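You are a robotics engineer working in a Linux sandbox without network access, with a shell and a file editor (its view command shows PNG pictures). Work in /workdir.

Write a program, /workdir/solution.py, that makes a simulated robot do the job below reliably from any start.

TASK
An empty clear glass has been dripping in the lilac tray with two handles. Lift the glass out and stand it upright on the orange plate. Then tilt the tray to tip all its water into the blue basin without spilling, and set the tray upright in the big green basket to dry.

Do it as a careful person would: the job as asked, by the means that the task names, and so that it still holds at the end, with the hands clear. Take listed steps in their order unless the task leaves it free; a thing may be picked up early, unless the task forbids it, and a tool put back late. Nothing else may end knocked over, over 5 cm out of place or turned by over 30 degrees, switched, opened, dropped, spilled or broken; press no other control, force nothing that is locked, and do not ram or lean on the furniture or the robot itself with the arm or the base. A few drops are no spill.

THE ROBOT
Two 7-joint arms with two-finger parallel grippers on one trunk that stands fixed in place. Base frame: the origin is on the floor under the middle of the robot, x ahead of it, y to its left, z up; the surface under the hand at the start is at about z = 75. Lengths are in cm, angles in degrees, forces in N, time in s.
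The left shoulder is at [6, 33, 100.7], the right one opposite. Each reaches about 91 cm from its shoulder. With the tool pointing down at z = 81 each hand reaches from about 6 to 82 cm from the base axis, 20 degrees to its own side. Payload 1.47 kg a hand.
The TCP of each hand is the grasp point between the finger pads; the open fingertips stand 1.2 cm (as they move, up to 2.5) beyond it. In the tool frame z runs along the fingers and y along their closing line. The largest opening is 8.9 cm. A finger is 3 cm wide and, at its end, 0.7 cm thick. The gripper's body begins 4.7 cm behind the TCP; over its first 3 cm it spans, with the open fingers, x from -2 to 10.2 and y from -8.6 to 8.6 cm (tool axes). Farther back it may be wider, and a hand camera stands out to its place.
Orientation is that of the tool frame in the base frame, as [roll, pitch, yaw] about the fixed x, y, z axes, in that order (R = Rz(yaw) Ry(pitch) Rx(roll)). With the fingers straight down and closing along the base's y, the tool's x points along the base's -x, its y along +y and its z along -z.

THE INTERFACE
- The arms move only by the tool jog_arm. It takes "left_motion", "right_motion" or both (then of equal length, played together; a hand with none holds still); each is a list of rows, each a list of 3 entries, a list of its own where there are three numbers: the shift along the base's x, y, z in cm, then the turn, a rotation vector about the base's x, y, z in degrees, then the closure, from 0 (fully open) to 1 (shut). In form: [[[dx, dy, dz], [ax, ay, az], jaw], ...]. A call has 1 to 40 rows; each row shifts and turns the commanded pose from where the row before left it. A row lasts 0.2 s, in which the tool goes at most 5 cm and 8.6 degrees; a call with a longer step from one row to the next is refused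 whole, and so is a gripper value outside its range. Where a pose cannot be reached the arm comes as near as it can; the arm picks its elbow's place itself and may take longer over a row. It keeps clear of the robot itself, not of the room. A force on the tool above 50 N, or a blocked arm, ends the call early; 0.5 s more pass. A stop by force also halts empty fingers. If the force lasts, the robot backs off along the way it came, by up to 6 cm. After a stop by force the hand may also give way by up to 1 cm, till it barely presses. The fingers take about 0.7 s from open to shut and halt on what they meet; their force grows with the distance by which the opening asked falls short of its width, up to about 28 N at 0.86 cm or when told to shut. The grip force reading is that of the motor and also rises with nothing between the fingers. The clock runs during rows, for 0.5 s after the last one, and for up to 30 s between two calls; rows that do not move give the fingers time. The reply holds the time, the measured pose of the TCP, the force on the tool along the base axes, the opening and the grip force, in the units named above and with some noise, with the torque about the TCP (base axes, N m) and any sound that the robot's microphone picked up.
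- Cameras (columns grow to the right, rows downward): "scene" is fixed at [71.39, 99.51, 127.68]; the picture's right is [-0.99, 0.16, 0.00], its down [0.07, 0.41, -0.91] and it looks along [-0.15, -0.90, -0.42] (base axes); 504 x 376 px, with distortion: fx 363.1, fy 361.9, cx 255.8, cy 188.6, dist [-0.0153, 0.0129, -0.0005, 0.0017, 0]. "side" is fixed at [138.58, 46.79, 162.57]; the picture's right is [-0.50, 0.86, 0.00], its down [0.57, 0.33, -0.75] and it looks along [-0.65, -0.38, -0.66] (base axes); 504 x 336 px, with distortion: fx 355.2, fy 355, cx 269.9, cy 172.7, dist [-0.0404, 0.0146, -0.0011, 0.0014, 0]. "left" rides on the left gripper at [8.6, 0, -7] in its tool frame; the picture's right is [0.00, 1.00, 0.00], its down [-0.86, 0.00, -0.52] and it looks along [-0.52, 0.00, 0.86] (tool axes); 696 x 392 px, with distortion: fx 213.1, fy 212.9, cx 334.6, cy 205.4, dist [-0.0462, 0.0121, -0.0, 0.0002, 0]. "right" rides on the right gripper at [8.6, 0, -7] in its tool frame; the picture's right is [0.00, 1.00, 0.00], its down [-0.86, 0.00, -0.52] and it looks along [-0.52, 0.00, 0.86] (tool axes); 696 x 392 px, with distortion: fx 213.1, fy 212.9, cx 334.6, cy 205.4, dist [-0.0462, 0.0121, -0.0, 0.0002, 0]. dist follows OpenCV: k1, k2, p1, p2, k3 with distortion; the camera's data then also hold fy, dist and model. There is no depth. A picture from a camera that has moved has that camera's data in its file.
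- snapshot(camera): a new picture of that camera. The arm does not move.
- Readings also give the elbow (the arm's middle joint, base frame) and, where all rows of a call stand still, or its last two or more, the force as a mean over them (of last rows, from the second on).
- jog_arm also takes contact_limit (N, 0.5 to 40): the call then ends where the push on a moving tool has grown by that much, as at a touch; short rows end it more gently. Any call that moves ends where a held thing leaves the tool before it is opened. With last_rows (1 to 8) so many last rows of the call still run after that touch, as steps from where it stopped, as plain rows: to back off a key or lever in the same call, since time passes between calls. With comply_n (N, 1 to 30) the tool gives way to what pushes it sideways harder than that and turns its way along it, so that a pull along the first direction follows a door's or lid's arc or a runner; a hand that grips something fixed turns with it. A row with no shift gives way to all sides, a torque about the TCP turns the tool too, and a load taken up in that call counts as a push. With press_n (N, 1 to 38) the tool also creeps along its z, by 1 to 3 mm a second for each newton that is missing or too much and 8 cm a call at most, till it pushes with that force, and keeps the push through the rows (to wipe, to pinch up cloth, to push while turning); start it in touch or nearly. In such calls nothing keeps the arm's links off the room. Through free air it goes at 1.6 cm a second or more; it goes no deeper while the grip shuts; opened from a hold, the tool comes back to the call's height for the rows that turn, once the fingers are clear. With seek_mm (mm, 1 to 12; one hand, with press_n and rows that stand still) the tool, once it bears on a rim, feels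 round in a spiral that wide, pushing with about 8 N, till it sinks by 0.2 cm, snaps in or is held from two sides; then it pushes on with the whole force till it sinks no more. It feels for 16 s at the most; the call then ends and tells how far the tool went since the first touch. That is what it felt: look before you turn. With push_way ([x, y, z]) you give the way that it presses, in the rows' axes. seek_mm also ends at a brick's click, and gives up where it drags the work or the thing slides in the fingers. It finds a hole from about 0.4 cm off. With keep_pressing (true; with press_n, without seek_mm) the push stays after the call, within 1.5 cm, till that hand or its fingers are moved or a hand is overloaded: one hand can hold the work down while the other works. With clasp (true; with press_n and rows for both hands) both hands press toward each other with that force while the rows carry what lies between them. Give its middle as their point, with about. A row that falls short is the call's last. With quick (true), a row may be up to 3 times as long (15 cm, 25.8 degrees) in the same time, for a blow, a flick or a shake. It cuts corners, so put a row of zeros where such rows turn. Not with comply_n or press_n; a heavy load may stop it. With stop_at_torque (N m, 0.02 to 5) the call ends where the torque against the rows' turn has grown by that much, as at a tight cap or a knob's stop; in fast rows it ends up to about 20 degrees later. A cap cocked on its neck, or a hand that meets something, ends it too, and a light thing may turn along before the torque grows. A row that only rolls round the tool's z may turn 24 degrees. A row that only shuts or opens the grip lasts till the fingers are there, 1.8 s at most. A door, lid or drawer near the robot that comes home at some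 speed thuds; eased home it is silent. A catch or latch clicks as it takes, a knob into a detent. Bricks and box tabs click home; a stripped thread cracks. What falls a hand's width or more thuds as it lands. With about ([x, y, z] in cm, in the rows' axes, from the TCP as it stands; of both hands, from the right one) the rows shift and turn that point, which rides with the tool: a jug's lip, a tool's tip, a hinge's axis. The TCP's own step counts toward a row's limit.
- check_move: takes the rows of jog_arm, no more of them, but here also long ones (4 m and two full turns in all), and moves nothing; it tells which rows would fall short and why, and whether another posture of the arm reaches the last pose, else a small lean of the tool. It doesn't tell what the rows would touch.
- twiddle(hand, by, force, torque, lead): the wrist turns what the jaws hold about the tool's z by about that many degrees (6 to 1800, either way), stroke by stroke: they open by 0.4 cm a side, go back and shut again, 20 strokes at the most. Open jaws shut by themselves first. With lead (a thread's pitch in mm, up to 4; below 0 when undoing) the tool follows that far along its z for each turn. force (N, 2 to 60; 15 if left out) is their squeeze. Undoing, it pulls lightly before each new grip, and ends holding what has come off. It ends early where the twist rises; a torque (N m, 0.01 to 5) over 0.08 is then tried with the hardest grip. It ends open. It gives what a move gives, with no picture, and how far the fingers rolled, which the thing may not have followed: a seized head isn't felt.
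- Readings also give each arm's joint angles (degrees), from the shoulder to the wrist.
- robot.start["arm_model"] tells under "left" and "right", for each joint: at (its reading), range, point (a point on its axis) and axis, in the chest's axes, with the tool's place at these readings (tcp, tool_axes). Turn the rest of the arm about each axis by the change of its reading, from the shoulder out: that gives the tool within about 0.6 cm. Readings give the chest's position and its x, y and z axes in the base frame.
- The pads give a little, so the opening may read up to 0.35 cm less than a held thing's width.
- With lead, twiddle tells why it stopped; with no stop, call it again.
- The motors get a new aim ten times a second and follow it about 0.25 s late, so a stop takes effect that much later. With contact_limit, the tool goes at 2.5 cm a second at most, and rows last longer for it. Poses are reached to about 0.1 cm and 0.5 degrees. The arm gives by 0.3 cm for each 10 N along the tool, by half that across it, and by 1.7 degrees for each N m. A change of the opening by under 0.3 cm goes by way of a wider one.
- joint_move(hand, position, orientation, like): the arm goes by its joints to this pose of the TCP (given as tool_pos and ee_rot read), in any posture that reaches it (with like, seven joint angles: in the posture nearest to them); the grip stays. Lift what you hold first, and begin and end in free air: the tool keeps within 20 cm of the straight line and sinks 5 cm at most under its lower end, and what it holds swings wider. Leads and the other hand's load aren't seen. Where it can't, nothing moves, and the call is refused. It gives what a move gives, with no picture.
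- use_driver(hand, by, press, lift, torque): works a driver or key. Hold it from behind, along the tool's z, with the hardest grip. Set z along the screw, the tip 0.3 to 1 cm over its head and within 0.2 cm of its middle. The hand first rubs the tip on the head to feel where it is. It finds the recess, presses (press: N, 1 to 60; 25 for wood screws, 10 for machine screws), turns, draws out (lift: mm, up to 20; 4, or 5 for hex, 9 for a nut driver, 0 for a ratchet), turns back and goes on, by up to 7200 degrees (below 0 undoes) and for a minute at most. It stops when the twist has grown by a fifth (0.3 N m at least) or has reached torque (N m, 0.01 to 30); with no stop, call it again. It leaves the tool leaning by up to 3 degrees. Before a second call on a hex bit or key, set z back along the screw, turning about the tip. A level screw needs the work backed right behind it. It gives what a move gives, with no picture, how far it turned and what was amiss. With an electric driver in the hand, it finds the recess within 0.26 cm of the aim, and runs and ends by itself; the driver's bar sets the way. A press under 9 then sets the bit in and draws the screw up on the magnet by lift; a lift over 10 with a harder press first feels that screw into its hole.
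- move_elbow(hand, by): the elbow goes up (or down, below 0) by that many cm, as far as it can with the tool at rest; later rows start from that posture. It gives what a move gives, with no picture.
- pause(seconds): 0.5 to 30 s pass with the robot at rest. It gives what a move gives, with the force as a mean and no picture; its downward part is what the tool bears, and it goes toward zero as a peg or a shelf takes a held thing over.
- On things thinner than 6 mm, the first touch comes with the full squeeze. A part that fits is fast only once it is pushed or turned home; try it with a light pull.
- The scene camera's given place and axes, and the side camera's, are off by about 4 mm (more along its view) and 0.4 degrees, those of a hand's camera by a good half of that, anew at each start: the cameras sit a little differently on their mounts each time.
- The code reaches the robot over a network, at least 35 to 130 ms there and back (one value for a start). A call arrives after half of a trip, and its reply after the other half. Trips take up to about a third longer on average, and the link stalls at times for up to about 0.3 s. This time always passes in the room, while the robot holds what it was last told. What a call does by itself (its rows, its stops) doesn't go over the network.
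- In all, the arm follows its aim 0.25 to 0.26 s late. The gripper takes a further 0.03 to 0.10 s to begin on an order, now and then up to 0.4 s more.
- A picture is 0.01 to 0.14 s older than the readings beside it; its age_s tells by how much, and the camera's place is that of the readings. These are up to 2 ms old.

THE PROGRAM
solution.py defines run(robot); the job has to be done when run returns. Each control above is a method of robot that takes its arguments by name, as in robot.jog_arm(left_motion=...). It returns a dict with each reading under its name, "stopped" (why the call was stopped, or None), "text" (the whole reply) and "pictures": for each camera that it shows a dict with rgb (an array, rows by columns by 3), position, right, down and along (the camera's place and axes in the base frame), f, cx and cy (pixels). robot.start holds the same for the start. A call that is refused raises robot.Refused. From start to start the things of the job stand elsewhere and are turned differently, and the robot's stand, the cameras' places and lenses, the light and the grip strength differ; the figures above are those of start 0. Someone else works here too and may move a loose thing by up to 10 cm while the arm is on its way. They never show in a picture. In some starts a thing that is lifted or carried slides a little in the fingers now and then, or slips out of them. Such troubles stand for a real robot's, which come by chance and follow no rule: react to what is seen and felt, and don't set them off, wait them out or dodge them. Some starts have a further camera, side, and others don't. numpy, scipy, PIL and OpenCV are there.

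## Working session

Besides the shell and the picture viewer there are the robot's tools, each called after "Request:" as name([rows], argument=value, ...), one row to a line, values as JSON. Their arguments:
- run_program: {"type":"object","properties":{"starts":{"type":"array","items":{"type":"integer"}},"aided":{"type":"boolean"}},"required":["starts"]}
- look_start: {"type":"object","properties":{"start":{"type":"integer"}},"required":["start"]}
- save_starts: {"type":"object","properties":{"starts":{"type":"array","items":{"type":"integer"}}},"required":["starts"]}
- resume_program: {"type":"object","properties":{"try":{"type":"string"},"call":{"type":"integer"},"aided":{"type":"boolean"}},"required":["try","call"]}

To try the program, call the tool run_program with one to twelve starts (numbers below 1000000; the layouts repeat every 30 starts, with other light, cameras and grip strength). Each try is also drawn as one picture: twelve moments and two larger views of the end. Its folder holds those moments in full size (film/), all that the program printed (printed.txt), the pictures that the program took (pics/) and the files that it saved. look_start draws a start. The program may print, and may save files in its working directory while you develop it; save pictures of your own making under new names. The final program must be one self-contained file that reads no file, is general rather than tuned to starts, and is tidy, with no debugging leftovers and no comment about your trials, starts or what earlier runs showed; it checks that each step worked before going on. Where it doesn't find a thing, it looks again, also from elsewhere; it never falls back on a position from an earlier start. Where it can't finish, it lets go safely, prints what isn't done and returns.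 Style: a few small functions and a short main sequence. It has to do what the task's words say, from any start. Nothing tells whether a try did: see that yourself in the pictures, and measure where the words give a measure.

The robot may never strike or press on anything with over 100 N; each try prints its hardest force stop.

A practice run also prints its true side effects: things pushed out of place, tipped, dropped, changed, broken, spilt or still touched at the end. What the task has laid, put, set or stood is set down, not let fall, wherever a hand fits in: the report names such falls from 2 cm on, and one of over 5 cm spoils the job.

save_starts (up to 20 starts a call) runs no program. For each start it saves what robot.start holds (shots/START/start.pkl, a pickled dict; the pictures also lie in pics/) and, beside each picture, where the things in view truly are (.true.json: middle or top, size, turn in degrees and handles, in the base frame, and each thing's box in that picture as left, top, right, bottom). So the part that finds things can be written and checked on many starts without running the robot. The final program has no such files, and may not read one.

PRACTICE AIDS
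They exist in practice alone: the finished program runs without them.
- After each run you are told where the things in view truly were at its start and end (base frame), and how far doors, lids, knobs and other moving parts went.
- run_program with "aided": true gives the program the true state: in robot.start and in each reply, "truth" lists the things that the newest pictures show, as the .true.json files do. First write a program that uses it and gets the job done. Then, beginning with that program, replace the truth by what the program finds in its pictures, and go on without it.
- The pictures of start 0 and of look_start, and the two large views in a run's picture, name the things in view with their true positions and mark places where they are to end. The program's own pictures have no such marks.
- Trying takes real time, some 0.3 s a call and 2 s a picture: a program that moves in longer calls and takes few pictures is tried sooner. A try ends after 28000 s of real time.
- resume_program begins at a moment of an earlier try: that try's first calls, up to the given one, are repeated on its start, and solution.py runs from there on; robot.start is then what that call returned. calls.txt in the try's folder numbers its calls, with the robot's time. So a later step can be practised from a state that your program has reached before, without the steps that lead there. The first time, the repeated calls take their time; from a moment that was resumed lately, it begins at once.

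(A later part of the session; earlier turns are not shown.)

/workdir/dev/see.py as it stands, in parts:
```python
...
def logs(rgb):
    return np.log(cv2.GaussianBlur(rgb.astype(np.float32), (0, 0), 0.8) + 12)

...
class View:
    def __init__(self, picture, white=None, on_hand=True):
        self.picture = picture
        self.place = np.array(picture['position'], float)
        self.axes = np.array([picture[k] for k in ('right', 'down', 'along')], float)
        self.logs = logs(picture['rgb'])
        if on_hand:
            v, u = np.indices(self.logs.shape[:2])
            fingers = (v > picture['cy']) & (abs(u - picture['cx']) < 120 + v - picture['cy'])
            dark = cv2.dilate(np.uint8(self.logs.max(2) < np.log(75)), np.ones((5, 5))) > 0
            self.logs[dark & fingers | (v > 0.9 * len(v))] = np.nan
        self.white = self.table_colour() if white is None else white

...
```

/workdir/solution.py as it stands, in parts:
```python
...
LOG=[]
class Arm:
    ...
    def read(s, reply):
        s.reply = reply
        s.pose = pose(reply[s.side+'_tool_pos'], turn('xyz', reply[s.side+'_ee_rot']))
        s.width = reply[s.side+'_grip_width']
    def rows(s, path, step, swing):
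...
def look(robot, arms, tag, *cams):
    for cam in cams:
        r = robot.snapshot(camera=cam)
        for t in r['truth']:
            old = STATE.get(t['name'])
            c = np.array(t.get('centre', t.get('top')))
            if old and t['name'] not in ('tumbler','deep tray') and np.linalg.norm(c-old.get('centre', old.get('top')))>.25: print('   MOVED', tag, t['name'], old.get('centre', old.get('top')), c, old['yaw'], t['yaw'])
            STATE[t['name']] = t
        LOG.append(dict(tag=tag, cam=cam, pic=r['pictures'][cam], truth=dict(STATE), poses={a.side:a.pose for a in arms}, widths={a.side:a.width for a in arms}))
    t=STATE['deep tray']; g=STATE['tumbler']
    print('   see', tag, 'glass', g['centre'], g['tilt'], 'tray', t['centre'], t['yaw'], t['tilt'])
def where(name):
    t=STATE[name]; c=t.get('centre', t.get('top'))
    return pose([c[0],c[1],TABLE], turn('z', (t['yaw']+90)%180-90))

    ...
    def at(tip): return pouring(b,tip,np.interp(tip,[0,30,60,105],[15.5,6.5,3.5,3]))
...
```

View /workdir/dev/v/m1.png

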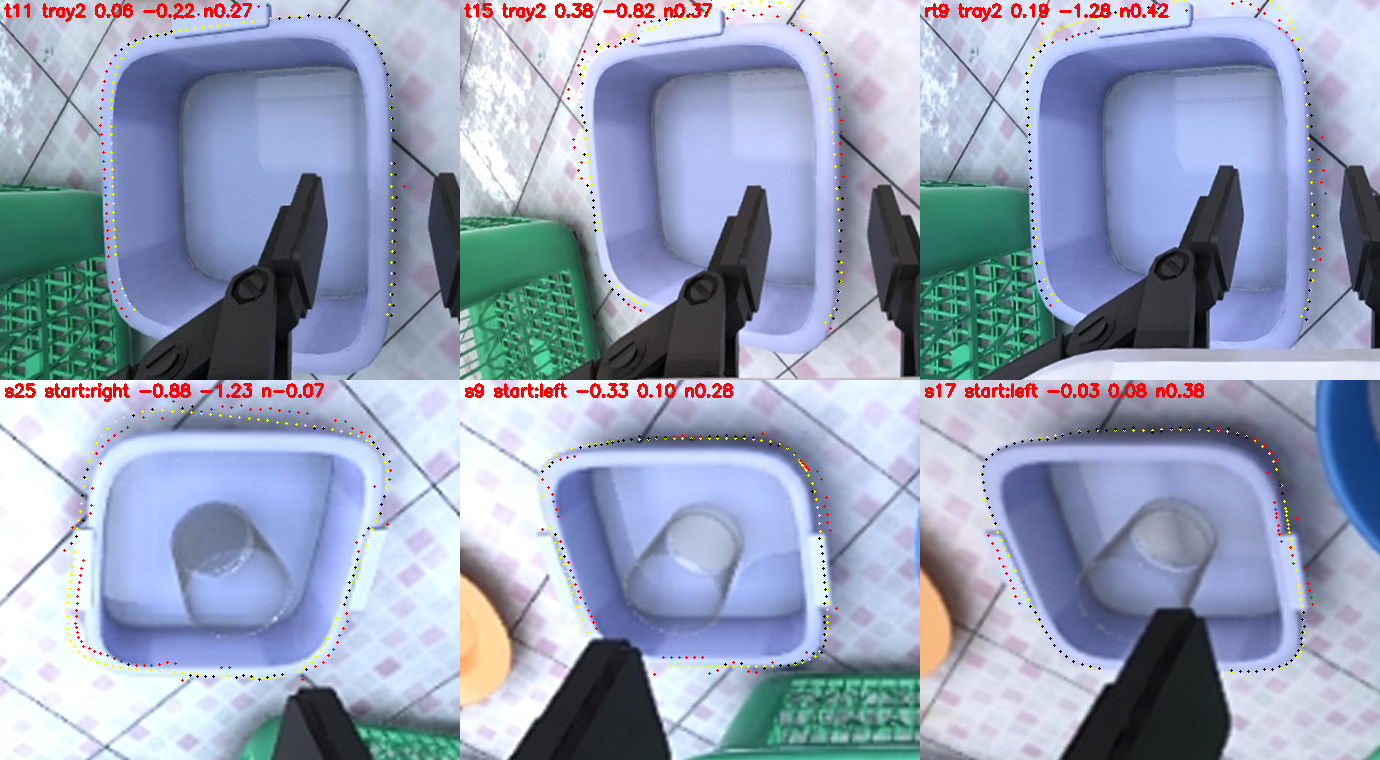

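```bash
cd /workdir/dev; cat > final.py <<'E'
"""Stand the glass on the plate, tip the tray's water into the basin, set the tray in the basket.

The right hand moves the glass and then keeps watch; the left hand moves the tray.
Lengths are in cm and angles in degrees. A pose is a 4 x 4 matrix in the base frame.
"""
import cv2
import numpy as np
from scipy.spatial.transform import Rotation


class Trouble(Exception):
    """A step did not work out."""


# ---------------------------------------------------------------- geometry

def turn(axis, degrees):
    return Rotation.from_euler(axis, degrees, degrees=True).as_matrix()


def pose(place=(0, 0, 0), axes=np.eye(3)):
    return np.vstack([np.c_[axes, place], [0, 0, 0, 1.0]])


def apply(frame, points):
    return np.asarray(points) @ frame[:3, :3].T + frame[:3, 3]


def shifted(frame, by):
    return pose(frame[:3, 3] + by, frame[:3, :3])


def unit(vectors):
    return vectors / (np.linalg.norm(vectors, axis=-1, keepdims=True) + 1e-9)


def bearing(vector):
    return np.degrees(np.arctan2(vector[1], vector[0]))


def tilt(frame):
    return np.degrees(np.arccos(np.clip(frame[2, 2], -1, 1)))


def apart(a, b):
    return np.linalg.norm(a[:2, 3] - b[:2, 3])


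def gap(a, b):
    """The shift and the rotation vector that lead from pose a to pose b."""
    return b[:3, 3] - a[:3, 3], Rotation.from_matrix(b[:3, :3] @ a[:3, :3].T).as_rotvec(degrees=True)


def between(a, b, step, swing):
    """Evenly spaced poses from a (left out) to b."""
    shift, spin = gap(a, b)
    count = int(max(np.linalg.norm(shift) / step, np.linalg.norm(spin) / swing) * 0.999) + 1
    return [pose(a[:3, 3] + part * shift, Rotation.from_rotvec(part * spin, degrees=True).as_matrix() @ a[:3, :3])
            for part in np.arange(1, count + 1) / count]


def aim(heading, lean, roll=0):
    """Tool axes with the fingers down, leaning towards the heading, and the camera on that side."""
    return turn('z', heading) @ turn('x', roll) @ turn('y', -lean) @ np.diag([1.0, -1.0, -1.0])


def ring(half_x, half_y, z, power=2, count=72):
    """Points on a level ellipse, which a higher power makes squarer."""
    angles = np.linspace(0, 2 * np.pi, count, endpoint=False)
    cos, sin = np.cos(angles), np.sin(angles)
    radius = (abs(cos) ** power + abs(sin) ** power) ** (-1 / power)
    return np.c_[half_x * radius * cos, half_y * radius * sin, np.full(count, z)]


def outside(points, half_x, half_y, corner):
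    """Level distance of points from a rectangle with round corners; negative within it."""
    x, y = abs(points[..., 0]) - half_x + corner, abs(points[..., 1]) - half_y + corner
    return np.hypot(x.clip(0), y.clip(0)) + np.minimum(np.maximum(x, y), 0) - corner


def plane(xs, ys, z):
    return np.stack(np.broadcast_arrays(xs[:, None], ys, z), -1)


# ---------------------------------------------------------------- the things and the robot

class Thing:
    """Shape (rings, the rim first) and colour of a thing. Its frame lies on the table under its middle."""

    def __init__(self, name, rings, hue=None, chroma=None, yaws=(0,), enough=0.35):
        self.name, self.hue, self.chroma, self.yaws, self.enough = name, hue, chroma, yaws, enough
        self.rim, self.points = rings[0], np.vstack(rings)
        self.half_x, self.half_y, self.height = self.points.max(0)
        self.corner = (self.half_x + self.half_y - self.rim[:, :2].sum(1).max()) / (2 - 2 ** 0.5)


GLASS = Thing('glass', [ring(3.8, 3.8, 9.6), ring(3.3, 3.3, 0.4)], enough=0.6)
PLATE = Thing('plate', [ring(11.3, 11.3, 2.8)], -50, 0.25, enough=0.28)
BASIN = Thing('basin', [ring(14, 14, 10.4), ring(11.2, 11.2, 0.8)], 146, 0.4, enough=0.25)
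TRAY = Thing('tray', [ring(11.15, 11.15, 5.8, 5.3), ring(11.15, 11.15, 5.1, 5.3), ring(9.7, 9.7, 0.3, 5.3)],
             105, 0.1, range(-45, 45, 10), enough=0.28)
BASKET = Thing('basket', [ring(19.2, 27.1, 16.5, 5.3), ring(13.9, 21.4, 1, 6.5)],
               201, 0.4, range(-90, 90, 6), enough=0.4)

TABLE = 75.0
UP = np.array([0, 0, 1.0])
BASKET_FLOOR = 0.7
HANDLES = np.array([[x, y, 6.0] for x in (-11.7, 11.7) for y in (-3, -1, 1, 3)])
SPOUT = np.array([8.75, 8.75, 6.1])
TRAY_GRIP = pose([0, -10.05, 4.6], aim(0, 25, 19))
GLASS_GRIP = pose([0.7, 0, 7.2], aim(0, 20))

SHOULDER = {'left': np.array([6, 33, 100.7]), 'right': np.array([6, -33, 100.7])}
WRIST_REACH = 64.9
OPENING = 8.9
CAMERA = np.array([8.6, 0, -7])
HAND = np.vstack([ring(1.5, 3, 2.5, 6, 8), ring(1.3, 6.3, -4.5, 6, 8), ring(2.8, 5.2, -8, 4, 16),
                  ring(3.6, 4.8, -13, 3, 16), ring(3.8, 3.9, -18, 2, 16),
                  [[x, y, z] for y in (-1.5, 1.5) for x, z in ((-5.6, -7.8), (-5.6, -12), (10.8, -8))]])
LOOKOUTS = {'left': [pose([45, 36, 114], aim(-60, 40)), pose([68, 28, 114], aim(0, 45)),
                     pose([55, 12, 118], aim(-40, 35))],
            'right': [pose([52, -26, 116], aim(55, 65)), pose([50, -30, 116], aim(15, 35)),
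                      pose([50, -14, 118], aim(55, 35))]}


# ---------------------------------------------------------------- seeing

class View:
    """A picture whose colours can be read at points of the room; what the own hand hides is NaN."""

    def __init__(self, picture, white=None):
        self.picture = picture
        self.place = np.array(picture['position'], float)
        self.axes = np.array([picture[key] for key in ('right', 'down', 'along')], float)
        self.logs = np.log(cv2.GaussianBlur(np.float32(picture['rgb']), (0, 0), 0.8) + 12)
        rows, columns = np.indices(self.logs.shape[:2])
        near_fingers = (rows > picture['cy']) & (abs(columns - picture['cx']) < 120 + rows - picture['cy'])
        dark = cv2.dilate(np.uint8(self.logs.max(2) < np.log(75)), np.ones((5, 5))) > 0
        self.logs[dark & near_fingers | (rows > 0.9 * len(rows))] = np.nan
        self.white = self.table_colour() if white is None else white

    def colours(self, points):
        """Logarithms of red, green and blue at a grid of points."""
        local = (points - self.place) @ self.axes.T
        flat = local[..., :2] / local[..., 2:].clip(0.01)
        square, lens = (flat ** 2).sum(-1, keepdims=True).clip(0, 9), self.picture
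        flat = flat * (1 + lens['dist'][0] * square + lens['dist'][1] * square ** 2)
        pixels = (flat * [lens['f'], lens['fy']] + [lens['cx'], lens['cy']]).clip(-9, 9999)
        return cv2.remap(self.logs, np.float32(pixels), None, cv2.INTER_LINEAR, borderValue=(np.nan,) * 3)

    def table_colour(self):
        seen = self.colours(plane(np.arange(35, 95.0), np.arange(-40, 30.0), TABLE)).reshape(-1, 3)
        seen = seen[(seen.mean(1) > np.nanmedian(seen.mean(1)) - 0.3) & (seen.max(1) < np.log(260))]
        white = np.zeros(3)
        for share in (70, 50):
            off_colour = (seen - white).std(1)
            white = np.median(seen[off_colour <= np.percentile(off_colour, share)], axis=0)
        return white

    def likeness(self, thing, points, glare=False):
        """How much the points look like the thing. The clear glass only darkens what lies behind it."""
        seen = self.colours(points)
        if thing.hue is None:
            return -seen.max(-1) / 0.3
        red, green, blue = np.moveaxis(seen - self.white, -1, 0)
        tint = (red - green + 1j * (blue - green)) * np.exp(-1j * np.radians(thing.hue)) / thing.chroma
        overexposed = glare & (seen[..., 2] > np.log(261))
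        return np.clip(tint.real - 3 * (abs(tint.imag) - 0.25).clip(0) - 0.2 + 9 * overexposed, 0, 1)


def guesses(view, thing, around, reach):
    """The few poses on the table at which the picture best shows the thing's rim."""
    cell, pad = (0.25 if thing is GLASS else 1.0), 35
    steps = np.arange(-reach - pad * cell, reach + pad * cell, cell)
    grid = plane(steps + around[0], steps + around[1], TABLE + thing.height)
    plan, size, scores = view.likeness(thing, grid), len(steps) - 2 * pad, []
    for yaw in thing.yaws:
        rim = (thing.rim @ turn('z', yaw).T)[:, :2] / cell + pad
        out = 1.2 * unit(np.roll(rim, -1, 0) - np.roll(rim, 1, 0)) @ [[0, -1], [1, 0]]
        scores.append(sum(np.nan_to_num(plan[a:a + size, b:b + size] - plan[c:c + size, d:d + size]).clip(-1, 1)
                          for a, b, c, d in np.c_[rim - out, rim + out].round().astype(int)))
    best, which = np.float32(np.max(scores, 0)), np.argmax(scores, 0)
    peaks = sorted(map(tuple, np.argwhere(best == cv2.dilate(best, np.ones((5, 5))))), key=lambda at: -best[at])
    return [pose([*grid[i + pad, j + pad, :2], TABLE], turn('z', thing.yaws[which[i, j]])) for i, j in peaks[:6]]


def outline(view, thing, frame, count=120):
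    """Points on the thing's silhouette at that pose, and the way outward from each."""
    points = apply(frame, thing.points)
    local = (points - view.place) @ view.axes.T
    hull = cv2.convexHull(np.float32(local[:, :2] / local[:, 2:].clip(0.5)), returnPoints=False).ravel()
    loop = points[np.r_[hull, hull[0]]]
    way = np.r_[0, np.cumsum(np.linalg.norm(np.diff(loop, axis=0), axis=1))]
    edge = np.stack([np.interp(np.arange(count) / count * way[-1], way, line) for line in loop.T], -1)
    out = unit(np.cross(np.roll(edge, -1, 0) - np.roll(edge, 1, 0), edge - view.place))
    return edge, out * np.sign(((edge - points.mean(0)) * out).sum(1, keepdims=True))


def nearest_edges(view, thing, edge, out, span, glare):
    """How far outward of each silhouette point the likeness falls off most, and by how much."""
    steps = np.linspace(-1.4, 1.4, 57) * span
    sums = np.cumsum(view.likeness(thing, edge[:, None] + out[:, None] * steps[:, None], glare), 1)
    falls = np.nan_to_num(2 * sums[:, 8:-8] - sums[:, :-16] - sums[:, 16:]) / 8
    return steps[8:-8][falls.argmax(1)] + 0.025 * span, falls.max(1) * ~np.isnan(sums[:, -1])


def fit(view, thing, frame, pinch=None):
    """Pull a pose onto the edges in the picture; gives it and the share of the outline that agrees.

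    The thing stays flat on the table, unless a pinch point is given about which it may swing.
    """
    stiffness = np.array([1e-3, 1e-3, 1e6, 1e9, 1e9, 1] if pinch is None else [2, 2, 2, 14, 14, 14])
    moved = np.zeros(6)
    for span in np.array([3, 2, 1.2, 0.8, 0.8]) * (0.6 if thing is GLASS else 1):
        pivot = frame[:3, 3] if pinch is None else pinch + moved[:3]
        edge, out = outline(view, thing, frame)
        offsets, falls = nearest_edges(view, thing, edge, out, span, pinch is not None)
        effect, step = np.c_[out, np.cross(edge - pivot, out)], np.zeros(6)
        for _ in range(5):
            misses = (offsets - effect @ step) / (0.45 * span)
            weighted = effect.T * np.clip(2 * falls - 0.3, 0, 1) / (1 + misses ** 2) ** 2
            step = np.linalg.solve(weighted @ effect + np.diag(stiffness), weighted @ offsets - stiffness * moved)
        moved += step
        frame = pose(pivot + step[:3], Rotation.from_rotvec(step[3:]).as_matrix()) @ pose(-pivot) @ frame
    beyond = view.likeness(thing, edge[:, None] + out[:, None] * np.linspace(1.5, 3.5, 9)[:, None])
    overflows = np.nan_to_num(beyond).mean(1) > 0.3
    return frame, np.where(overflows, -1, (falls > 0.25) & (abs(misses) < 1)).mean()


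def with_handles_aside(view, tray):
    """The tray's pose with its handles along x and the wall at -y facing the left arm."""
    def merit(frame):
        handles = np.nan_to_num(view.likeness(TRAY, apply(frame, HANDLES)[None], glare=True)).mean()
        return handles + 0.1 * frame[0, 1]
    return max((tray @ pose(axes=turn('z', yaw)) for yaw in (0, 90, 180, 270)), key=merit)


def finger_offset(view, tool):
    """How far along the closing line the picture shows the open fingers off their true middle."""
    ys, zs = np.arange(2, 7, 0.02), np.arange(-2, 0.5, 0.05)
    pads = [ys[np.isnan(view.colours(apply(tool, plane(zs, side * ys, -1.5)[..., ::-1]))[..., 0]).argmax(1)]
            for side in (1, -1)]
    plausible = abs(pads[0] + pads[1] - OPENING) < 0.8
    return np.median((pads[0] - pads[1])[plausible]) / 2 if plausible.any() else 0.0


# ---------------------------------------------------------------- moving

class Arm:
    """One arm, with its camera and what it holds."""

    def __init__(self, robot, side):
        self.robot, self.side = robot, side
        self.white = View(robot.start['pictures'][side]).white
        self.jaw, self.load, self.hold, self.source = 0.0, None, None, None
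        self.read(robot.start)
        self.target = self.pose

    def read(self, reply):
        self.pose = pose(reply[self.side + '_tool_pos'], turn('xyz', reply[self.side + '_ee_rot']))
        self.width, self.stopped = reply[self.side + '_grip_width'], reply.get('stopped')

    def look(self):
        reply = self.robot.snapshot(camera=self.side)
        return View(reply['pictures'][self.side], self.white)

    def rows(self, path):
        return [[*(part.tolist() for part in gap(a, b)), self.jaw] for a, b in zip([self.target, *path], path)]

    def reaches(self, *path):
        return 'short' not in self.robot.check_move(**{self.side + '_motion': self.rows(path)})['text']

    def attempt(self, *path, step=3.5, swing=7.0, **limits):
        """Go through the poses; tells whether the hand arrived."""
        rows = self.rows([p for a, b in zip([self.target, *path], path) for p in between(a, b, step, swing)])
        for first in range(0, len(rows), 40):
            self.read(self.robot.jog_arm(**{self.side + '_motion': rows[first:first + 40]}, **limits))
            if self.stopped:
                break
        shift, spin = map(np.linalg.norm, gap(self.pose, path[-1]))
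        arrived = not self.stopped and shift < 1 and spin < 3
        self.target = path[-1] if arrived else self.pose
        if self.load and not self.grips():
            lost, self.load = self.load, None
            raise Trouble(f'the {lost.name} slipped out of the fingers')
        return arrived

    def move(self, *path, **how):
        if not self.attempt(*path, **how):
            raise Trouble(f'the {self.side} hand did not get through: {self.stopped or "out of reach"}')

    def rise(self, height):
        if self.target[2, 3] < TABLE + height:
            self.attempt(shifted(self.target, (TABLE + height - self.target[2, 3]) * UP), step=2)

    def set_jaw(self, jaw):
        self.jaw = jaw
        self.read(self.robot.jog_arm(**{self.side + '_motion': self.rows([self.target])}))

    def grips(self):
        return self.width > OPENING * (1 - self.jaw) + 0.6

    def grasp(self, thing, frame, jaw):
        self.set_jaw(jaw)
        if not self.grips():
            raise Trouble(f'the fingers missed the {thing.name}')
        self.load, self.hold, self.source = thing, np.linalg.inv(frame) @ self.target, frame

    def release(self):
        self.set_jaw(0.0 if self.load is GLASS else 0.68)
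        self.load = None

    def lower_onto(self, frame):
        """Lower the load until it touches; gives how far above that pose this was."""
        goal = frame @ self.hold
        self.attempt(shifted(goal, -1.8 * UP), step=0.25, contact_limit=3)
        return self.pose[2, 3] - goal[2, 3]

    def outward(self, frame):
        return unit((frame[:3, 3] - SHOULDER[self.side]) * [1, 1, 0])


def overhead(place, axes, height):
    """The hand's pose that puts its camera this high over a place on the table."""
    return pose(np.array([*place[:2], TABLE + height]) - axes @ CAMERA, axes)


class Room:
    """The two arms, and where each thing was last seen."""

    def __init__(self, robot):
        self.robot, self.at = robot, {}
        self.left, self.right = Arm(robot, 'left'), Arm(robot, 'right')

    def spot(self, thing, view):
        """Look for a coloured thing in a picture and note its pose; tells whether it is there."""
        tries = guesses(view, thing, (65, 0), 70) + [self.at[thing]] * (thing in self.at) if thing in self.at \
            else guesses(view, thing, (65, 0), 70)
        frame, share = max((fit(view, thing, guess) for guess in tries), key=lambda result: result[1])
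        if share >= thing.enough:
            self.at[thing] = with_handles_aside(view, frame) if thing is TRAY else frame
        return share >= thing.enough

    def find(self, thing, arm):
        """Look for a thing from where the arm is, then from the lookouts of the free arms."""
        if self.spot(thing, arm.look()):
            return self.at[thing]
        for helper in (arm, self.left if arm is self.right else self.right):
            if helper.load is None:
                helper.rise(35)
                for lookout in LOOKOUTS[helper.side]:
                    helper.move(lookout)
                    if self.spot(thing, helper.look()):
                        helper.move(LOOKOUTS[helper.side][0])
                        return self.at[thing]
                helper.move(LOOKOUTS[helper.side][0])
        raise Trouble(f'the {thing.name} was not found')

    def reach_for(self, thing, go, eye, tolerance):
        """Go to a thing, and again as long as the eye then sees it somewhere else."""
        for _ in range(4):
            known = self.at[thing]
            go(known)
            if not self.spot(thing, eye.look()):
                self.find(thing, eye)
            elif displacement(thing, known, self.at[thing]) < tolerance:
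                return known
        raise Trouble(f'the {thing.name} could not be made out from near')

    def low_path(self, arm, frames, margin):
        """Hand poses that take the load through the frames, raised just enough to pass over everything."""
        body = np.vstack([arm.load.points, apply(arm.hold, HAND)])
        points = np.array([apply(frame, body) for frame in frames])
        floor = np.zeros(points.shape[:2])
        for thing, frame in self.at.items():
            if thing is not arm.load:
                over = outside(apply(np.linalg.inv(frame), points), thing.half_x, thing.half_y, thing.corner) < 1.5
                floor = np.maximum(floor, over * thing.height)
        needs = (TABLE + floor + margin - points[..., 2]).max(1).clip(0)
        steps = np.arange(len(frames))
        lifts = (needs - 1.5 * abs(steps[:, None] - steps)).max(1)
        return [shifted(frame, lift * UP) @ arm.hold for frame, lift in zip(frames, lifts)]

    def carry(self, arm, goal, margin):
        """Carry the load, level and low, to above a pose."""
        start = arm.target @ np.linalg.inv(arm.hold)
        start = pose([*start[:2, 3], TABLE], turn('z', bearing(start[:3, 0])))
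        arm.move(*self.low_path(arm, [start, *between(start, goal, 1.5, 5)], margin), step=2.2, swing=6)


def displacement(thing, a, b):
    """How far the thing's rim lies off at pose b from where it lies at pose a."""
    return np.linalg.norm(apply(a, thing.rim)[:, None] - apply(b, thing.rim), axis=2).min(1).max()


# ---------------------------------------------------------------- the glass

def facing(arm, frame):
    """The pose of a round thing, turned the way that suits the arm."""
    return pose(frame[:3, 3], turn('z', bearing(arm.outward(frame)) + 22))


def find_glass(room, places):
    """Look straight down around each place in turn; from there the upright glass shows as a dark ring."""
    arm = room.right
    for frame in places:
        for _ in range(3):
            arm.move(overhead(frame[:3, 3], (facing(arm, frame) @ GLASS_GRIP)[:3, :3], 30.5))
            view, centre = arm.look(), frame
            frame, share = max((fit(view, GLASS, guess) for guess in guesses(view, GLASS, centre[:2, 3], 9)),
                               key=lambda result: result[1])
            if apart(frame, centre) < 1.5:
                if share >= GLASS.enough:
                    return facing(arm, frame)
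                break
    raise Trouble('the glass was not found standing upright')


def pick_glass(room):
    arm = room.right
    places = [room.find(TRAY, arm), room.at[PLATE]]
    if arm.hold is not None:
        places.insert(0, arm.target @ np.linalg.inv(arm.hold))
    arm.rise(20)
    arm.set_jaw(0.0)
    rough = find_glass(room, places)
    arm.move(shifted(rough @ GLASS_GRIP, 5.8 * UP))
    view = arm.look()
    view.place -= finger_offset(view, arm.pose) * arm.pose[:3, 1]
    glass, share = fit(view, GLASS, rough)
    if share < 0.45 or apart(glass, rough) > 1.2:
        raise Trouble('the glass is no longer between the fingers')
    glass = pose(glass[:3, 3], rough[:3, :3])
    grip = glass @ GLASS_GRIP
    arm.attempt(shifted(grip, 5 * UP), grip, step=0.5, contact_limit=4)
    if arm.pose[2, 3] > grip[2, 3] + 1:
        raise Trouble('the fingers met something on the way down to the glass')
    arm.grasp(GLASS, glass, 0.3)


def stand_glass(room):
    arm = room.right
    if arm.load is None:
        pick_glass(room)
    room.reach_for(PLATE, lambda plate: room.carry(arm, facing(arm, plate), 2.0), arm, 1.0)
    place = facing(arm, room.at[PLATE])
    arm.move(shifted(place @ arm.hold, 3 * UP), step=1, contact_limit=3)
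    arm.lower_onto(place)
    arm.release()
    arm.rise(15)
    room.at[GLASS] = find_glass(room, [place])
    room.spot(PLATE, arm.look())
    if apart(room.at[GLASS], room.at[PLATE]) > 2.5:
        del room.at[GLASS]
        raise Trouble('the glass does not stand in the middle of the plate')
    arm.move(LOOKOUTS['right'][0])


# ---------------------------------------------------------------- the tray

def check_hold(arm, eye):
    """See how the tray lies in the fingers, since it may sag or slide; gives its pose."""
    tray, share = fit(eye.look(), TRAY, arm.pose @ np.linalg.inv(arm.hold), pinch=arm.pose[:3, 3] + UP)
    if share < TRAY.enough:
        raise Trouble('the tray is not seen in the hand')
    if eye is arm:
        arm.hold = np.linalg.inv(tray) @ arm.pose
    return tray


def pick_tray(room):
    """Pinch the middle of the nearer wall that has no handle, and draw the tray free."""
    arm = room.left
    arm.rise(25)
    arm.set_jaw(0.5)
    room.find(TRAY, room.right)
    room.reach_for(TRAY, lambda tray: arm.move(tray @ pose([0, 0, 20]) @ TRAY_GRIP), arm, 2.0)
    room.reach_for(TRAY, lambda tray: arm.move(tray @ pose([0, -2.2, 7]) @ TRAY_GRIP), arm, 1.0)
    tray = room.at[TRAY]
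    arm.move(tray @ TRAY_GRIP, step=0.5, contact_limit=4)
    arm.grasp(TRAY, tray, 1.0)
    arm.move(tray @ pose([0, -1, 2]) @ arm.hold, tray @ pose([0, -4, 3.5]) @ arm.hold, step=1)
    check_hold(arm, arm)


def pouring(basin, way, tip):
    """The tray's pose when it is tipped that far over its corner, towards the way, into the basin."""
    axes = turn('z', way)
    spout = basin[:3, 3] - 2.5 * axes[:, 0] + (BASIN.height + 3) * UP
    return pose(spout, axes @ turn('y', tip) @ turn('z', -45)) @ pose(-SPOUT)


def pour_path(room, basin, way, tips):
    return room.low_path(room.left, [pouring(basin, way, tip) for tip in tips], 3.3)


def empty_tray(room):
    arm = room.left
    if arm.load is None:
        pick_tray(room)
    way = bearing(arm.outward(room.at[BASIN])) + 90

    def present(basin):
        if tilt(arm.target @ np.linalg.inv(arm.hold)) < 20:
            room.carry(arm, shifted(pouring(basin, way, 0), -(BASIN.height + 3 - SPOUT[2]) * UP), 3.3)
            check_hold(arm, arm)
        arm.move(*pour_path(room, basin, way, range(0, 31, 3)), step=2.2, swing=4)

    room.reach_for(BASIN, present, room.right, 2.0)
    basin = room.at[BASIN]
    arm.move(*pour_path(room, basin, way, [*range(32, 66, 2), *range(66, 107, 5)]), step=2.2, swing=6)
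    room.robot.pause(seconds=3)
    tipped = tilt(check_hold(arm, room.right))
    arm.move(*pour_path(room, basin, way, range(105, -1, -7)), swing=8)
    if tipped < 92:
        raise Trouble('the tray was not tipped far enough')


def basket_room(points, basket):
    """How far points are from the basket's sloping walls, or from its rim if they are above it."""
    local = apply(np.linalg.inv(basket), points)
    height = local[..., 2].clip(BASKET_FLOOR, BASKET.height) - BASKET_FLOOR
    inside = -outside(local, 13.4 + 0.235 * height, 20.5 + 0.28 * height, 4 + 0.1 * height)
    above = local[..., 2] - BASKET.height
    return np.where(above > 0, np.hypot(np.where(inside > 0, inside, np.minimum(inside + 2.2, 0)), above), inside)


def berth(arm, basket):
    """The tray's pose on the basket's floor that leaves most room for tray, hand and wrist, within reach."""
    offsets = plane(np.arange(-4, 4.1, 0.25), np.arange(-9, 9.1), BASKET_FLOOR).reshape(-1, 3)
    places, shoulder, options = apply(basket, offsets), SHOULDER[arm.side], []
    for yaw in range(-75, 30, 5):
        hand = pose(axes=turn('z', yaw)) @ arm.hold
        body = np.vstack([np.vstack([TRAY.points[::3], HANDLES * 1.04]) @ turn('z', yaw).T, apply(hand, HAND)])
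        along, flange = hand[:3, 2], places + apply(hand, [0, 0, -24.7])
        inward = unit(np.cross(np.cross(along, shoulder - flange), along))
        wrist, across = flange + 7.6 * inward, np.cross(inward, along)
        spare = np.min([basket_room(places[:, None] + body, basket).min(1),
                        *(basket_room(wrist + side * across, basket) - 4.6 for side in (-3, 0, 3)),
                        basket_room(flange + 3.5 * (along + inward), basket) - 3.2,
                        3 * (WRIST_REACH - np.linalg.norm(wrist - shoulder, axis=1))], 0)
        merit = np.minimum(spare, 2.5) - 0.04 * np.linalg.norm(offsets[:, :2], axis=1) - 0.003 * abs(yaw)
        options.append((merit.max(), pose(places[merit.argmax()], turn('z', yaw))))
    return max(options, key=lambda option: option[0])[1]


def stow_tray(room):
    arm = room.left
    if arm.load is None:
        pick_tray(room)
    back = -arm.outward(room.at[BASKET])
    basket = room.reach_for(BASKET, lambda basket: room.carry(arm, shifted(berth(arm, basket), 3 * back), 3.3),
                            room.right, 1.8)
    check_hold(arm, arm)
    place = berth(arm, basket)
    goal = place @ arm.hold
    arm.move(shifted(goal, 3 * back + 19 * UP))
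    if not arm.attempt(shifted(goal, back + 11 * UP), shifted(goal, 3.5 * UP), step=1, contact_limit=5) \
            or arm.lower_onto(place) > 1.5:
        arm.move(shifted(goal, back + 11 * UP), shifted(goal, 3 * back + 19 * UP), step=1)
        raise Trouble('the tray caught on something in the basket')
    arm.release()
    arm.move(shifted(arm.target, 5 * UP), shifted(goal, 3 * back + 16 * UP), step=1)
    arm.move(pose([*(place[:3, 3] + 14 * back)[:2], TABLE + 31], aim(0, 45)))
    tray, share = fit(arm.look(), TRAY, place)
    if share < 0.45 or apart(tray, place) > 4:
        raise Trouble('the tray does not stand flat in the basket')


# ---------------------------------------------------------------- the job

def survey(room):
    left = room.left
    room.find(PLATE, room.right)
    left.move(LOOKOUTS['left'][0])
    for thing in (TRAY, BASIN, BASKET):
        room.find(thing, left)
    room.reach_for(BASKET, lambda basket: left.move(
        overhead(basket[:3, 3] - 16 * left.outward(basket), aim(0, 45), 50)), left, 3.0)


def persist(step, room, tries=4):
    """Run a step, and start it afresh from the state it left if it goes wrong."""
    for tries_left in reversed(range(tries)):
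        try:
            return step(room)
        except (Trouble, room.robot.Refused) as why:
            if not tries_left:
                raise Trouble(why) from why
            print(f'Trying again: {why}.')


def let_go(room, arm):
    """Put what the arm holds back where it was taken from, and lift the hand clear."""
    try:
        if arm.load:
            room.carry(arm, arm.source, 3.3)
            arm.lower_onto(arm.source)
            arm.release()
        arm.rise(30)
    except (Trouble, room.robot.Refused) as why:
        print(f'The {arm.side} hand could not be cleared: {why}.')


def run(robot):
    room = Room(robot)
    steps = [(survey, 'finding the things'), (stand_glass, 'standing the glass on the plate'),
             (empty_tray, 'emptying the tray into the basin'), (stow_tray, 'setting the tray in the basket')]
    for index, (step, _) in enumerate(steps):
        try:
            persist(step, room)
        except Trouble as why:
            let_go(room, room.right)
            let_go(room, room.left)
            print(f'Gave up because {why}. Not done: {"; ".join(name for _, name in steps[index:])}.')
            return
    print('Done: the glass stands on the plate and the emptied tray in the basket.')
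E
cat > trace_tail.py <<'E'


# ======== practice only ========
_run = run
def run(robot):
    import pickle, sys, time, traceback
    np.set_printoptions(precision=2, suppress=True, linewidth=200)
    out = open('trace.txt', 'w'); LOG = []; last = {}
    def who():
        names = [f.name for f in traceback.extract_stack() if f.filename == _run.__code__.co_filename]
        return '/'.join(n for n in names if n not in ('run', 'persist', 'who', 'call', '<lambda>', 'move', 'attempt', 'look', '<genexpr>', 'traced', 'say'))
    def say(*a): print(*a, file=out, flush=True)
    class Proxy:
        start, Refused = robot.start, robot.Refused
        def __getattr__(self, name):
            def call(**k):
                r = getattr(robot, name)(**k)
                if name == 'check_move':
                    say('      check', who(), r['text'][:150].replace('\n', ' ')); return r
                if name == 'snapshot':
                    last['truth'] = {t['name']: t for t in r.get('truth', [])}
                    LOG.append(dict(tag=who(), cam=k['camera'], pic=r['pictures'][k['camera']], truth=last['truth'],
                                    poses={s: pose(r[s + '_tool_pos'], turn('xyz', r[s + '_ee_rot'])) for s in ('left', 'right')}))
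                    return r
                s = 'left' if 'left_motion' in k or k.get('hand') == 'left' or name == 'pause' else 'right'
                say('%5.1f' % r['t'], s[0], who(), len(k.get(s + '_motion', [])), np.array(r[s + '_tool_pos']), 'F', r[s + '_ft_force'], 'w', r[s + '_grip_width'],
                    'q', np.round(r[s + '_joint angles']).astype(int).tolist(), (r['stopped'] or '')[:90],
                    *[l[:120] for l in r['text'].split('\n') if 'sound' in l or 'heard' in l or 'short' in l])
                return r
            return call
    NAME = {'glass': 'tumbler', 'plate': 'deep plate', 'basin': 'rinsing basin', 'tray': 'deep tray', 'basket': 'basket'}
    global fit
    plain, best = fit, {}
    def traced(view, thing, frame, pinch=None):
        T, n = plain(view, thing, frame, pinch)
        key = (len(LOG), thing.name)
        if n > best.get(key, (-9,))[0]: best[key] = (n, T, who(), last.get('truth', {}).get(NAME[thing.name]))
        return T, n
    fit = traced
    try:
        _run(Proxy())
    finally:
        fit = plain
        for (k, name), (n, T, w, t) in best.items():
            e = '' if not t else 'err %s tilt %s' % (apply(T, [0, 0, 3.1 * (name == 'tray')])[:2 + (name == 'tray')] - t.get('centre', t.get('top'))[:2 + (name == 'tray')], t.get('tilt'))
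            say('FIT', k - 1, LOG[k - 1]['cam'][0], w, name, 'n %.2f' % n, T[:3, 3], 'yaw %.0f tilt %.1f' % (bearing(T[:3, 0]), tilt(T)), e)
        for e in LOG: e['pic'] = dict(e['pic'])
        pickle.dump(LOG, open('log.pkl', 'wb'))
E
echo 'cd /workdir/dev; cat final.py trace_tail.py > ../solution.py; python -m pyflakes final.py 2>/dev/null; python -c "import final"' > mk.sh; bash mk.sh; wc -l final.py
```

```text
617 final.py
```

Request:
run_program(starts=[24], aided=true)

```text
start 24: the program crashed; ended at 0 s after 1 calls; force stops 0; side effects: none; picture: runs/011_start24/film.png
truly, at the start (base frame, cm): tumbler middle [55.0, -3.0, 80.0], turned -90.0 degrees; deep plate middle [69.7, -46.3, 76.5], turned -175.0 degrees; deep tray middle [55.0, -3.0, 78.1], turned 0.0 degrees; rinsing basin middle [42.5, 35.3, 80.3], turned 174.0 degrees; basket top [89.3, 28.1, 75.7], turned 7.0 degrees
truly, at the end (base frame, cm): tumbler middle [55.0, -3.0, 80.0], turned -90.0 degrees; deep plate middle [69.7, -46.3, 76.5], turned -175.0 degrees; deep tray middle [55.0, -3.0, 78.1], turned 0.0 degrees; rinsing basin middle [42.5, 35.3, 80.3], turned 174.0 degrees; basket top [89.3, 28.1, 75.7], turned 7.0 degrees
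Traceback (most recent call last):
  File "solution.py", line 658, in run
    _run(Proxy())
    ~~~~^^^^^^^^^
  File "solution.py", line 611, in run
    persist(step, room)
    ~~~~~~~^^^^^^^^^^^^
  File "solution.py", line 586, in persist
    return step(room)
  File "solution.py", line 574, in survey
    room.find(PLATE, room.right)
    ~~~~~~~~~^^^^^^^^^^^^^^^^^^^
  File "solution.py", line 346, in find
    if self.spot(thing, arm.look()):
                        ~~~~~~~~^^
  File "solution.py", line 264, in look
    reply = self.robot.snapshot(camera=self.side)
  File "solution.py", line 640, in call
    poses={s: pose(r[s + '_tool_pos'], turn('xyz', r[s + '_ee_rot'])) for s in ('left', 'right')}))
                   ~^^^^^^^^^^^^^^^^^
KeyError: 'left_tool_pos'
```

```bash
cd /workdir/dev; python - <<'E'
s=open('trace_tail.py').read()
s=s.replace("pose(r[s + '_tool_pos'], turn('xyz', r[s + '_ee_rot'])) for s","pose(last['r'][s + '_tool_pos'], turn('xyz', last['r'][s + '_ee_rot'])) for s").replace("last = {}","last = {'r': robot.start}").replace("                s = 'left' if","                last['r'] = r\n                s = 'left' if")
open('trace_tail.py','w').write(s)
E
bash mk.sh
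```

```text
(no output)
```

Request:
run_program(starts=[24], aided=true)

```text
start 24: the program ran to its end; ended at 108 s after 53 calls; force stops 0; side effects: none; picture: runs/012_start24/film.png
truly, at the start (base frame, cm): tumbler middle [55.0, -3.0, 80.0], turned -90.0 degrees; deep plate middle [69.7, -46.3, 76.5], turned -175.0 degrees; deep tray middle [55.0, -3.0, 78.1], turned 0.0 degrees; rinsing basin middle [42.5, 35.3, 80.3], turned 174.0 degrees; basket top [89.3, 28.1, 75.7], turned 7.0 degrees
truly, at the end (base frame, cm): tumbler middle [69.3, -46.3, 80.0], turned -133.0 degrees; deep plate middle [69.7, -46.3, 76.5], turned -175.0 degrees; deep tray middle [88.8, 34.9, 78.8], turned 80.0 degrees; rinsing basin middle [42.5, 35.3, 80.3], turned 174.0 degrees; basket top [89.3, 28.1, 75.7], turned 7.0 degrees; dish basket middle [89.3, 28.1, 83.3], turned 7.0 degrees; enamel mug middle [40.0, -36.5, 79.0], turned -90.0 degrees
Done: the glass stands on the plate and the emptied tray in the basket.
```

```bash
cd /workdir/runs; cat 012_start24/trace.txt | cut -c1-210 | head -90
```

```text
  4.8 l survey 18 [ 44.98  36.07 113.96] F [0.0, -0.8, -0.3] w 8.89 q [37, -40, -44, 124, 10, 69, -67] 
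  9.4 l survey/reach_for 9 [ 72.34  29.17 114.01] F [0.0, 0.4, 0.0] w 8.89 q [32, 8, -30, 101, 2, 27, 3] 
 11.4 r stand_glass/pick_glass/set_jaw 1 [ 35.13 -17.3  121.33] F [0.3, 0.0, -0.1] w 8.89 q [66, -24, -25, 96, -10, 106, -140] 
 15.9 r stand_glass/pick_glass/find_glass 19 [51.64 -8.19 96.04] F [0.6, 0.7, 0.1] w 8.89 q [47, -1, -21, 126, 14, 38, -36] 
 17.5 r stand_glass/pick_glass 3 [55.23 -2.5  88.07] F [-0.7, 0.8, 0.4] w 8.89 q [50, 17, -20, 118, 27, 30, -44] 
 20.7 r stand_glass/pick_glass 12 [55.56 -2.35 82.32] F [-0.4, 0.8, -0.5] w 8.89 q [46, 24, -15, 118, 34, 24, -50] 
 21.7 r stand_glass/pick_glass/grasp/set_jaw 1 [55.55 -2.34 82.28] F [-0.2, 1.4, 0.6] w 7.94 q [46, 24, -15, 118, 34, 24, -50] 
 29.6 r stand_glass/reach_for/carry 35 [ 70.06 -46.36  86.65] F [-0.2, -0.7, -3.0] w 7.94 q [13, 35, -32, 97, 40, 40, -50] 
 31.0 r stand_glass 2 [ 70.13 -46.22  85.27] F [-0.2, 0.1, -2.1] w 7.94 q [13, 36, -31, 98, 42, 38, -51] 
 34.6 r stand_glass/lower_onto 20 [ 70.11 -46.18  82.3 ] F [0.1, -0.7, -1.7] w 7.94 q [11, 38, -28, 98, 44, 35, -53] stopped in row 15 (right hand): the force on the tool changed by as much as was asked; the
 35.6 r stand_glass/release/set_jaw 1 [ 70.12 -46.18  82.32] F [0.1, 0.6, 0.4] w 8.9 q [11, 38, -28, 98, 44, 35, -53] 
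 37.1 r stand_glass/rise 4 [ 70.18 -46.1   89.92] F [0.1, -0.1, 0.6] w 8.9 q [14, 32, -32, 96, 37, 43, -47] 
 38.5 r stand_glass/find_glass 3 [ 63.76 -47.2   95.9 ] F [-0.2, -0.2, -0.4] w 8.9 q [18, 16, -38, 108, 27, 44, -44] 
 41.5 r stand_glass 9 [ 52.   -25.9  115.92] F [0.3, 0.7, 0.0] w 8.9 q [34, -32, -36, 133, 50, 45, -86] 
 43.5 l empty_tray/pick_tray/set_jaw 1 [ 72.33  29.16 114.  ] F [0.4, 0.1, 0.3] w 4.46 q [32, 8, -30, 101, 2, 27, 3] 
 47.3 l empty_tray/pick_tray/reach_for 13 [44.67 -2.99 99.5 ] F [0.1, 0.5, 0.2] w 4.46 q [58, -8, -16, 133, 11, 25, -62] 
 49.2 l empty_tray/pick_tray/reach_for 4 [42.74 -3.06 86.6 ] F [0.4, -0.1, -0.5] w 4.46 q [59, 6, -10, 139, 50, 5, -93] 
 53.4 l empty_tray/pick_tray 15 [44.82 -2.97 79.53] F [0.1, -0.2, 0.2] w 4.46 q [52, 21, -3, 128, 90, 4, -133] 
 54.6 l empty_tray/pick_tray/grasp/set_jaw 1 [44.85 -2.97 79.59] F [0.8, -0.3, 0.4] w 1.38 q [52, 21, -3, 128, 90, 4, -133] 
 56.6 l empty_tray/pick_tray 7 [40.84 -3.   82.93] F [1.1, -0.7, -2.1] w 1.4 q [57, 11, -3, 137, 78, 1, -118] 
 63.2 l empty_tray/reach_for/present/carry 29 [50.97 13.95 92.88] F [0.3, 1.1, -1.5] w 1.37 q [98, 68, -92, 102, 36, 84, 42] 
 66.3 l empty_tray/reach_for/present 11 [ 50.85  15.62 101.9 ] F [0.2, -0.7, -2.2] w 1.37 q [101, 49, -106, 108, 46, 85, 33] 
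 72.5 l empty_tray 26 [ 49.35  37.03 109.03] F [0.0, -0.5, -1.1] w 1.37 q [95, -11, -127, 112, 56, 100, 8] 
 76.1 l empty_tray 0 [ 49.36  37.08 109.01] F [0.7, -0.1, -0.7] w 1.37 q [95, -11, -127, 112, 56, 100, 8] 
 80.3 l empty_tray 16 [50.72 13.78 92.89] F [-0.3, -0.2, -1.1] w 1.37 q [98, 68, -92, 102, 36, 84, 43] 
 87.6 l stow_tray/reach_for/carry 31 [83.7  23.62 98.93] F [0.1, -0.5, -1.2] w 1.37 q [37, 63, -64, 50, 42, 60, -17] 
 89.8 l stow_tray 1 [83.88 24.63 99.2 ] F [0.0, 0.4, -1.2] w 1.37 q [36, 63, -64, 49, 41, 60, -18] 
 96.8 l stow_tray 17 [86.78 24.42 83.63] F [-0.1, -0.6, -0.8] w 1.37 q [30, 79, -59, 42, 45, 50, -14] 
100.8 l stow_tray/lower_onto 22 [86.92 24.4  80.36] F [-0.4, 0.4, -0.1] w 1.37 q [29, 82, -58, 40, 45, 47, -13] stopped in row 17 (left hand): the force on the tool changed by as much as was asked; the 
101.8 l stow_tray/release/set_jaw 1 [86.86 24.46 80.36] F [0.3, -0.4, -0.3] w 2.88 q [29, 82, -58, 40, 44, 48, -13] 
105.8 l stow_tray 17 [83.89 24.48 96.23] F [0.4, 0.2, 0.6] w 2.88 q [36, 65, -63, 51, 42, 58, -18] 
107.6 l stow_tray 5 [ 74.71  34.94 105.91] F [-0.1, 0.1, 0.2] w 2.88 q [55, 30, -66, 100, 58, 30, -40] 
FIT 0 r survey/find/spot plate n 0.80 [ 69.29 -46.44  75.  ] yaw -0 tilt 0.0 err [-0.41 -0.14] tilt 0
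FIT 1 l survey/find/spot tray n 0.69 [55.31 -3.13 75.  ] yaw 0 tilt 0.0 err [ 0.31 -0.13 -0.  ] tilt 0
FIT 2 l survey/find/spot basin n 0.85 [42.72 35.2  75.  ] yaw -0 tilt 0.0 err [ 0.22 -0.1 ] tilt 0
FIT 3 l survey/find/spot basket n 0.55 [89.58 28.02 75.  ] yaw 7 tilt 0.0 err [ 0.28 -0.08] tilt None
FIT 4 l survey/reach_for/spot basket n 0.84 [89.5  28.19 75.  ] yaw 7 tilt 0.0 err [0.2  0.09] tilt None
FIT 5 r stand_glass/pick_glass/find/spot tray n 0.82 [55.04 -3.61 75.  ] yaw -0 tilt 0.0 err [ 0.04 -0.61 -0.  ] tilt 0
FIT 6 r stand_glass/pick_glass/find_glass glass n 1.00 [54.83 -3.03 75.  ] yaw -0 tilt 0.0 err [-0.17 -0.03] tilt 0
FIT 7 r stand_glass/pick_glass glass n 0.76 [55.12 -2.87 75.  ] yaw 51 tilt 0.0 err [0.12 0.13] tilt 0
FIT 8 r stand_glass/reach_for/spot plate n 0.57 [ 69.4  -46.25  75.  ] yaw -0 tilt 0.0 err [-0.3   0.05] tilt 0
FIT 9 r stand_glass/find_glass glass n 1.00 [ 69.17 -46.29  75.  ] yaw 0 tilt 0.0 err [-0.13  0.01] tilt 0
FIT 10 r stand_glass/spot plate n 1.00 [ 69.55 -46.23  75.  ] yaw 0 tilt 0.0 err [-0.15  0.07] tilt 0
FIT 11 r empty_tray/pick_tray/find/spot tray n 0.64 [54.82 -3.02 75.  ] yaw 0 tilt 0.0 err [-0.18 -0.02 -0.  ] tilt 0
FIT 12 l empty_tray/pick_tray/reach_for/spot tray n 0.61 [55.07 -3.25 75.  ] yaw -90 tilt 0.0 err [ 0.07 -0.25 -0.  ] tilt 0
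FIT 13 l empty_tray/pick_tray/reach_for/spot tray n 0.51 [55.01 -3.15 75.  ] yaw -90 tilt 0.0 err [ 0.01 -0.15 -0.  ] tilt 0
FIT 14 l empty_tray/pick_tray/check_hold tray n 0.47 [50.71 -3.12 78.13] yaw -90 tilt 1.2 err [-0.03  0.    0.02] tilt 1
FIT 15 l empty_tray/reach_for/present/check_hold tray n 0.47 [43.52 20.66 88.37] yaw 48 tilt 0.4 err [0.04 0.04 0.07] tilt 0
FIT 16 r empty_tray/reach_for/spot basin n 0.32 [42.52 35.08 75.  ] yaw 5 tilt 0.0 err [ 0.02 -0.22] tilt 0
FIT 17 r empty_tray/check_hold tray n 0.48 [ 42.37  30.74 102.9 ] yaw -13 tilt 104.8 err [-0.19  0.44 -0.49] tilt 106
FIT 18 r stow_tray/reach_for/spot basket n 0.65 [88.89 27.88 75.  ] yaw 7 tilt 0.0 err [-0.41 -0.22] tilt None
FIT 19 l stow_tray/check_hold tray n 0.47 [85.48 33.52 94.29] yaw -10 tilt 0.8 err [ 0.04  0.03 -0.01] tilt 0
FIT 20 l stow_tray tray n 0.49 [88.7  34.99 75.7 ] yaw -13 tilt 0.0 err [-0.1   0.09 -0.  ] tilt 0
```

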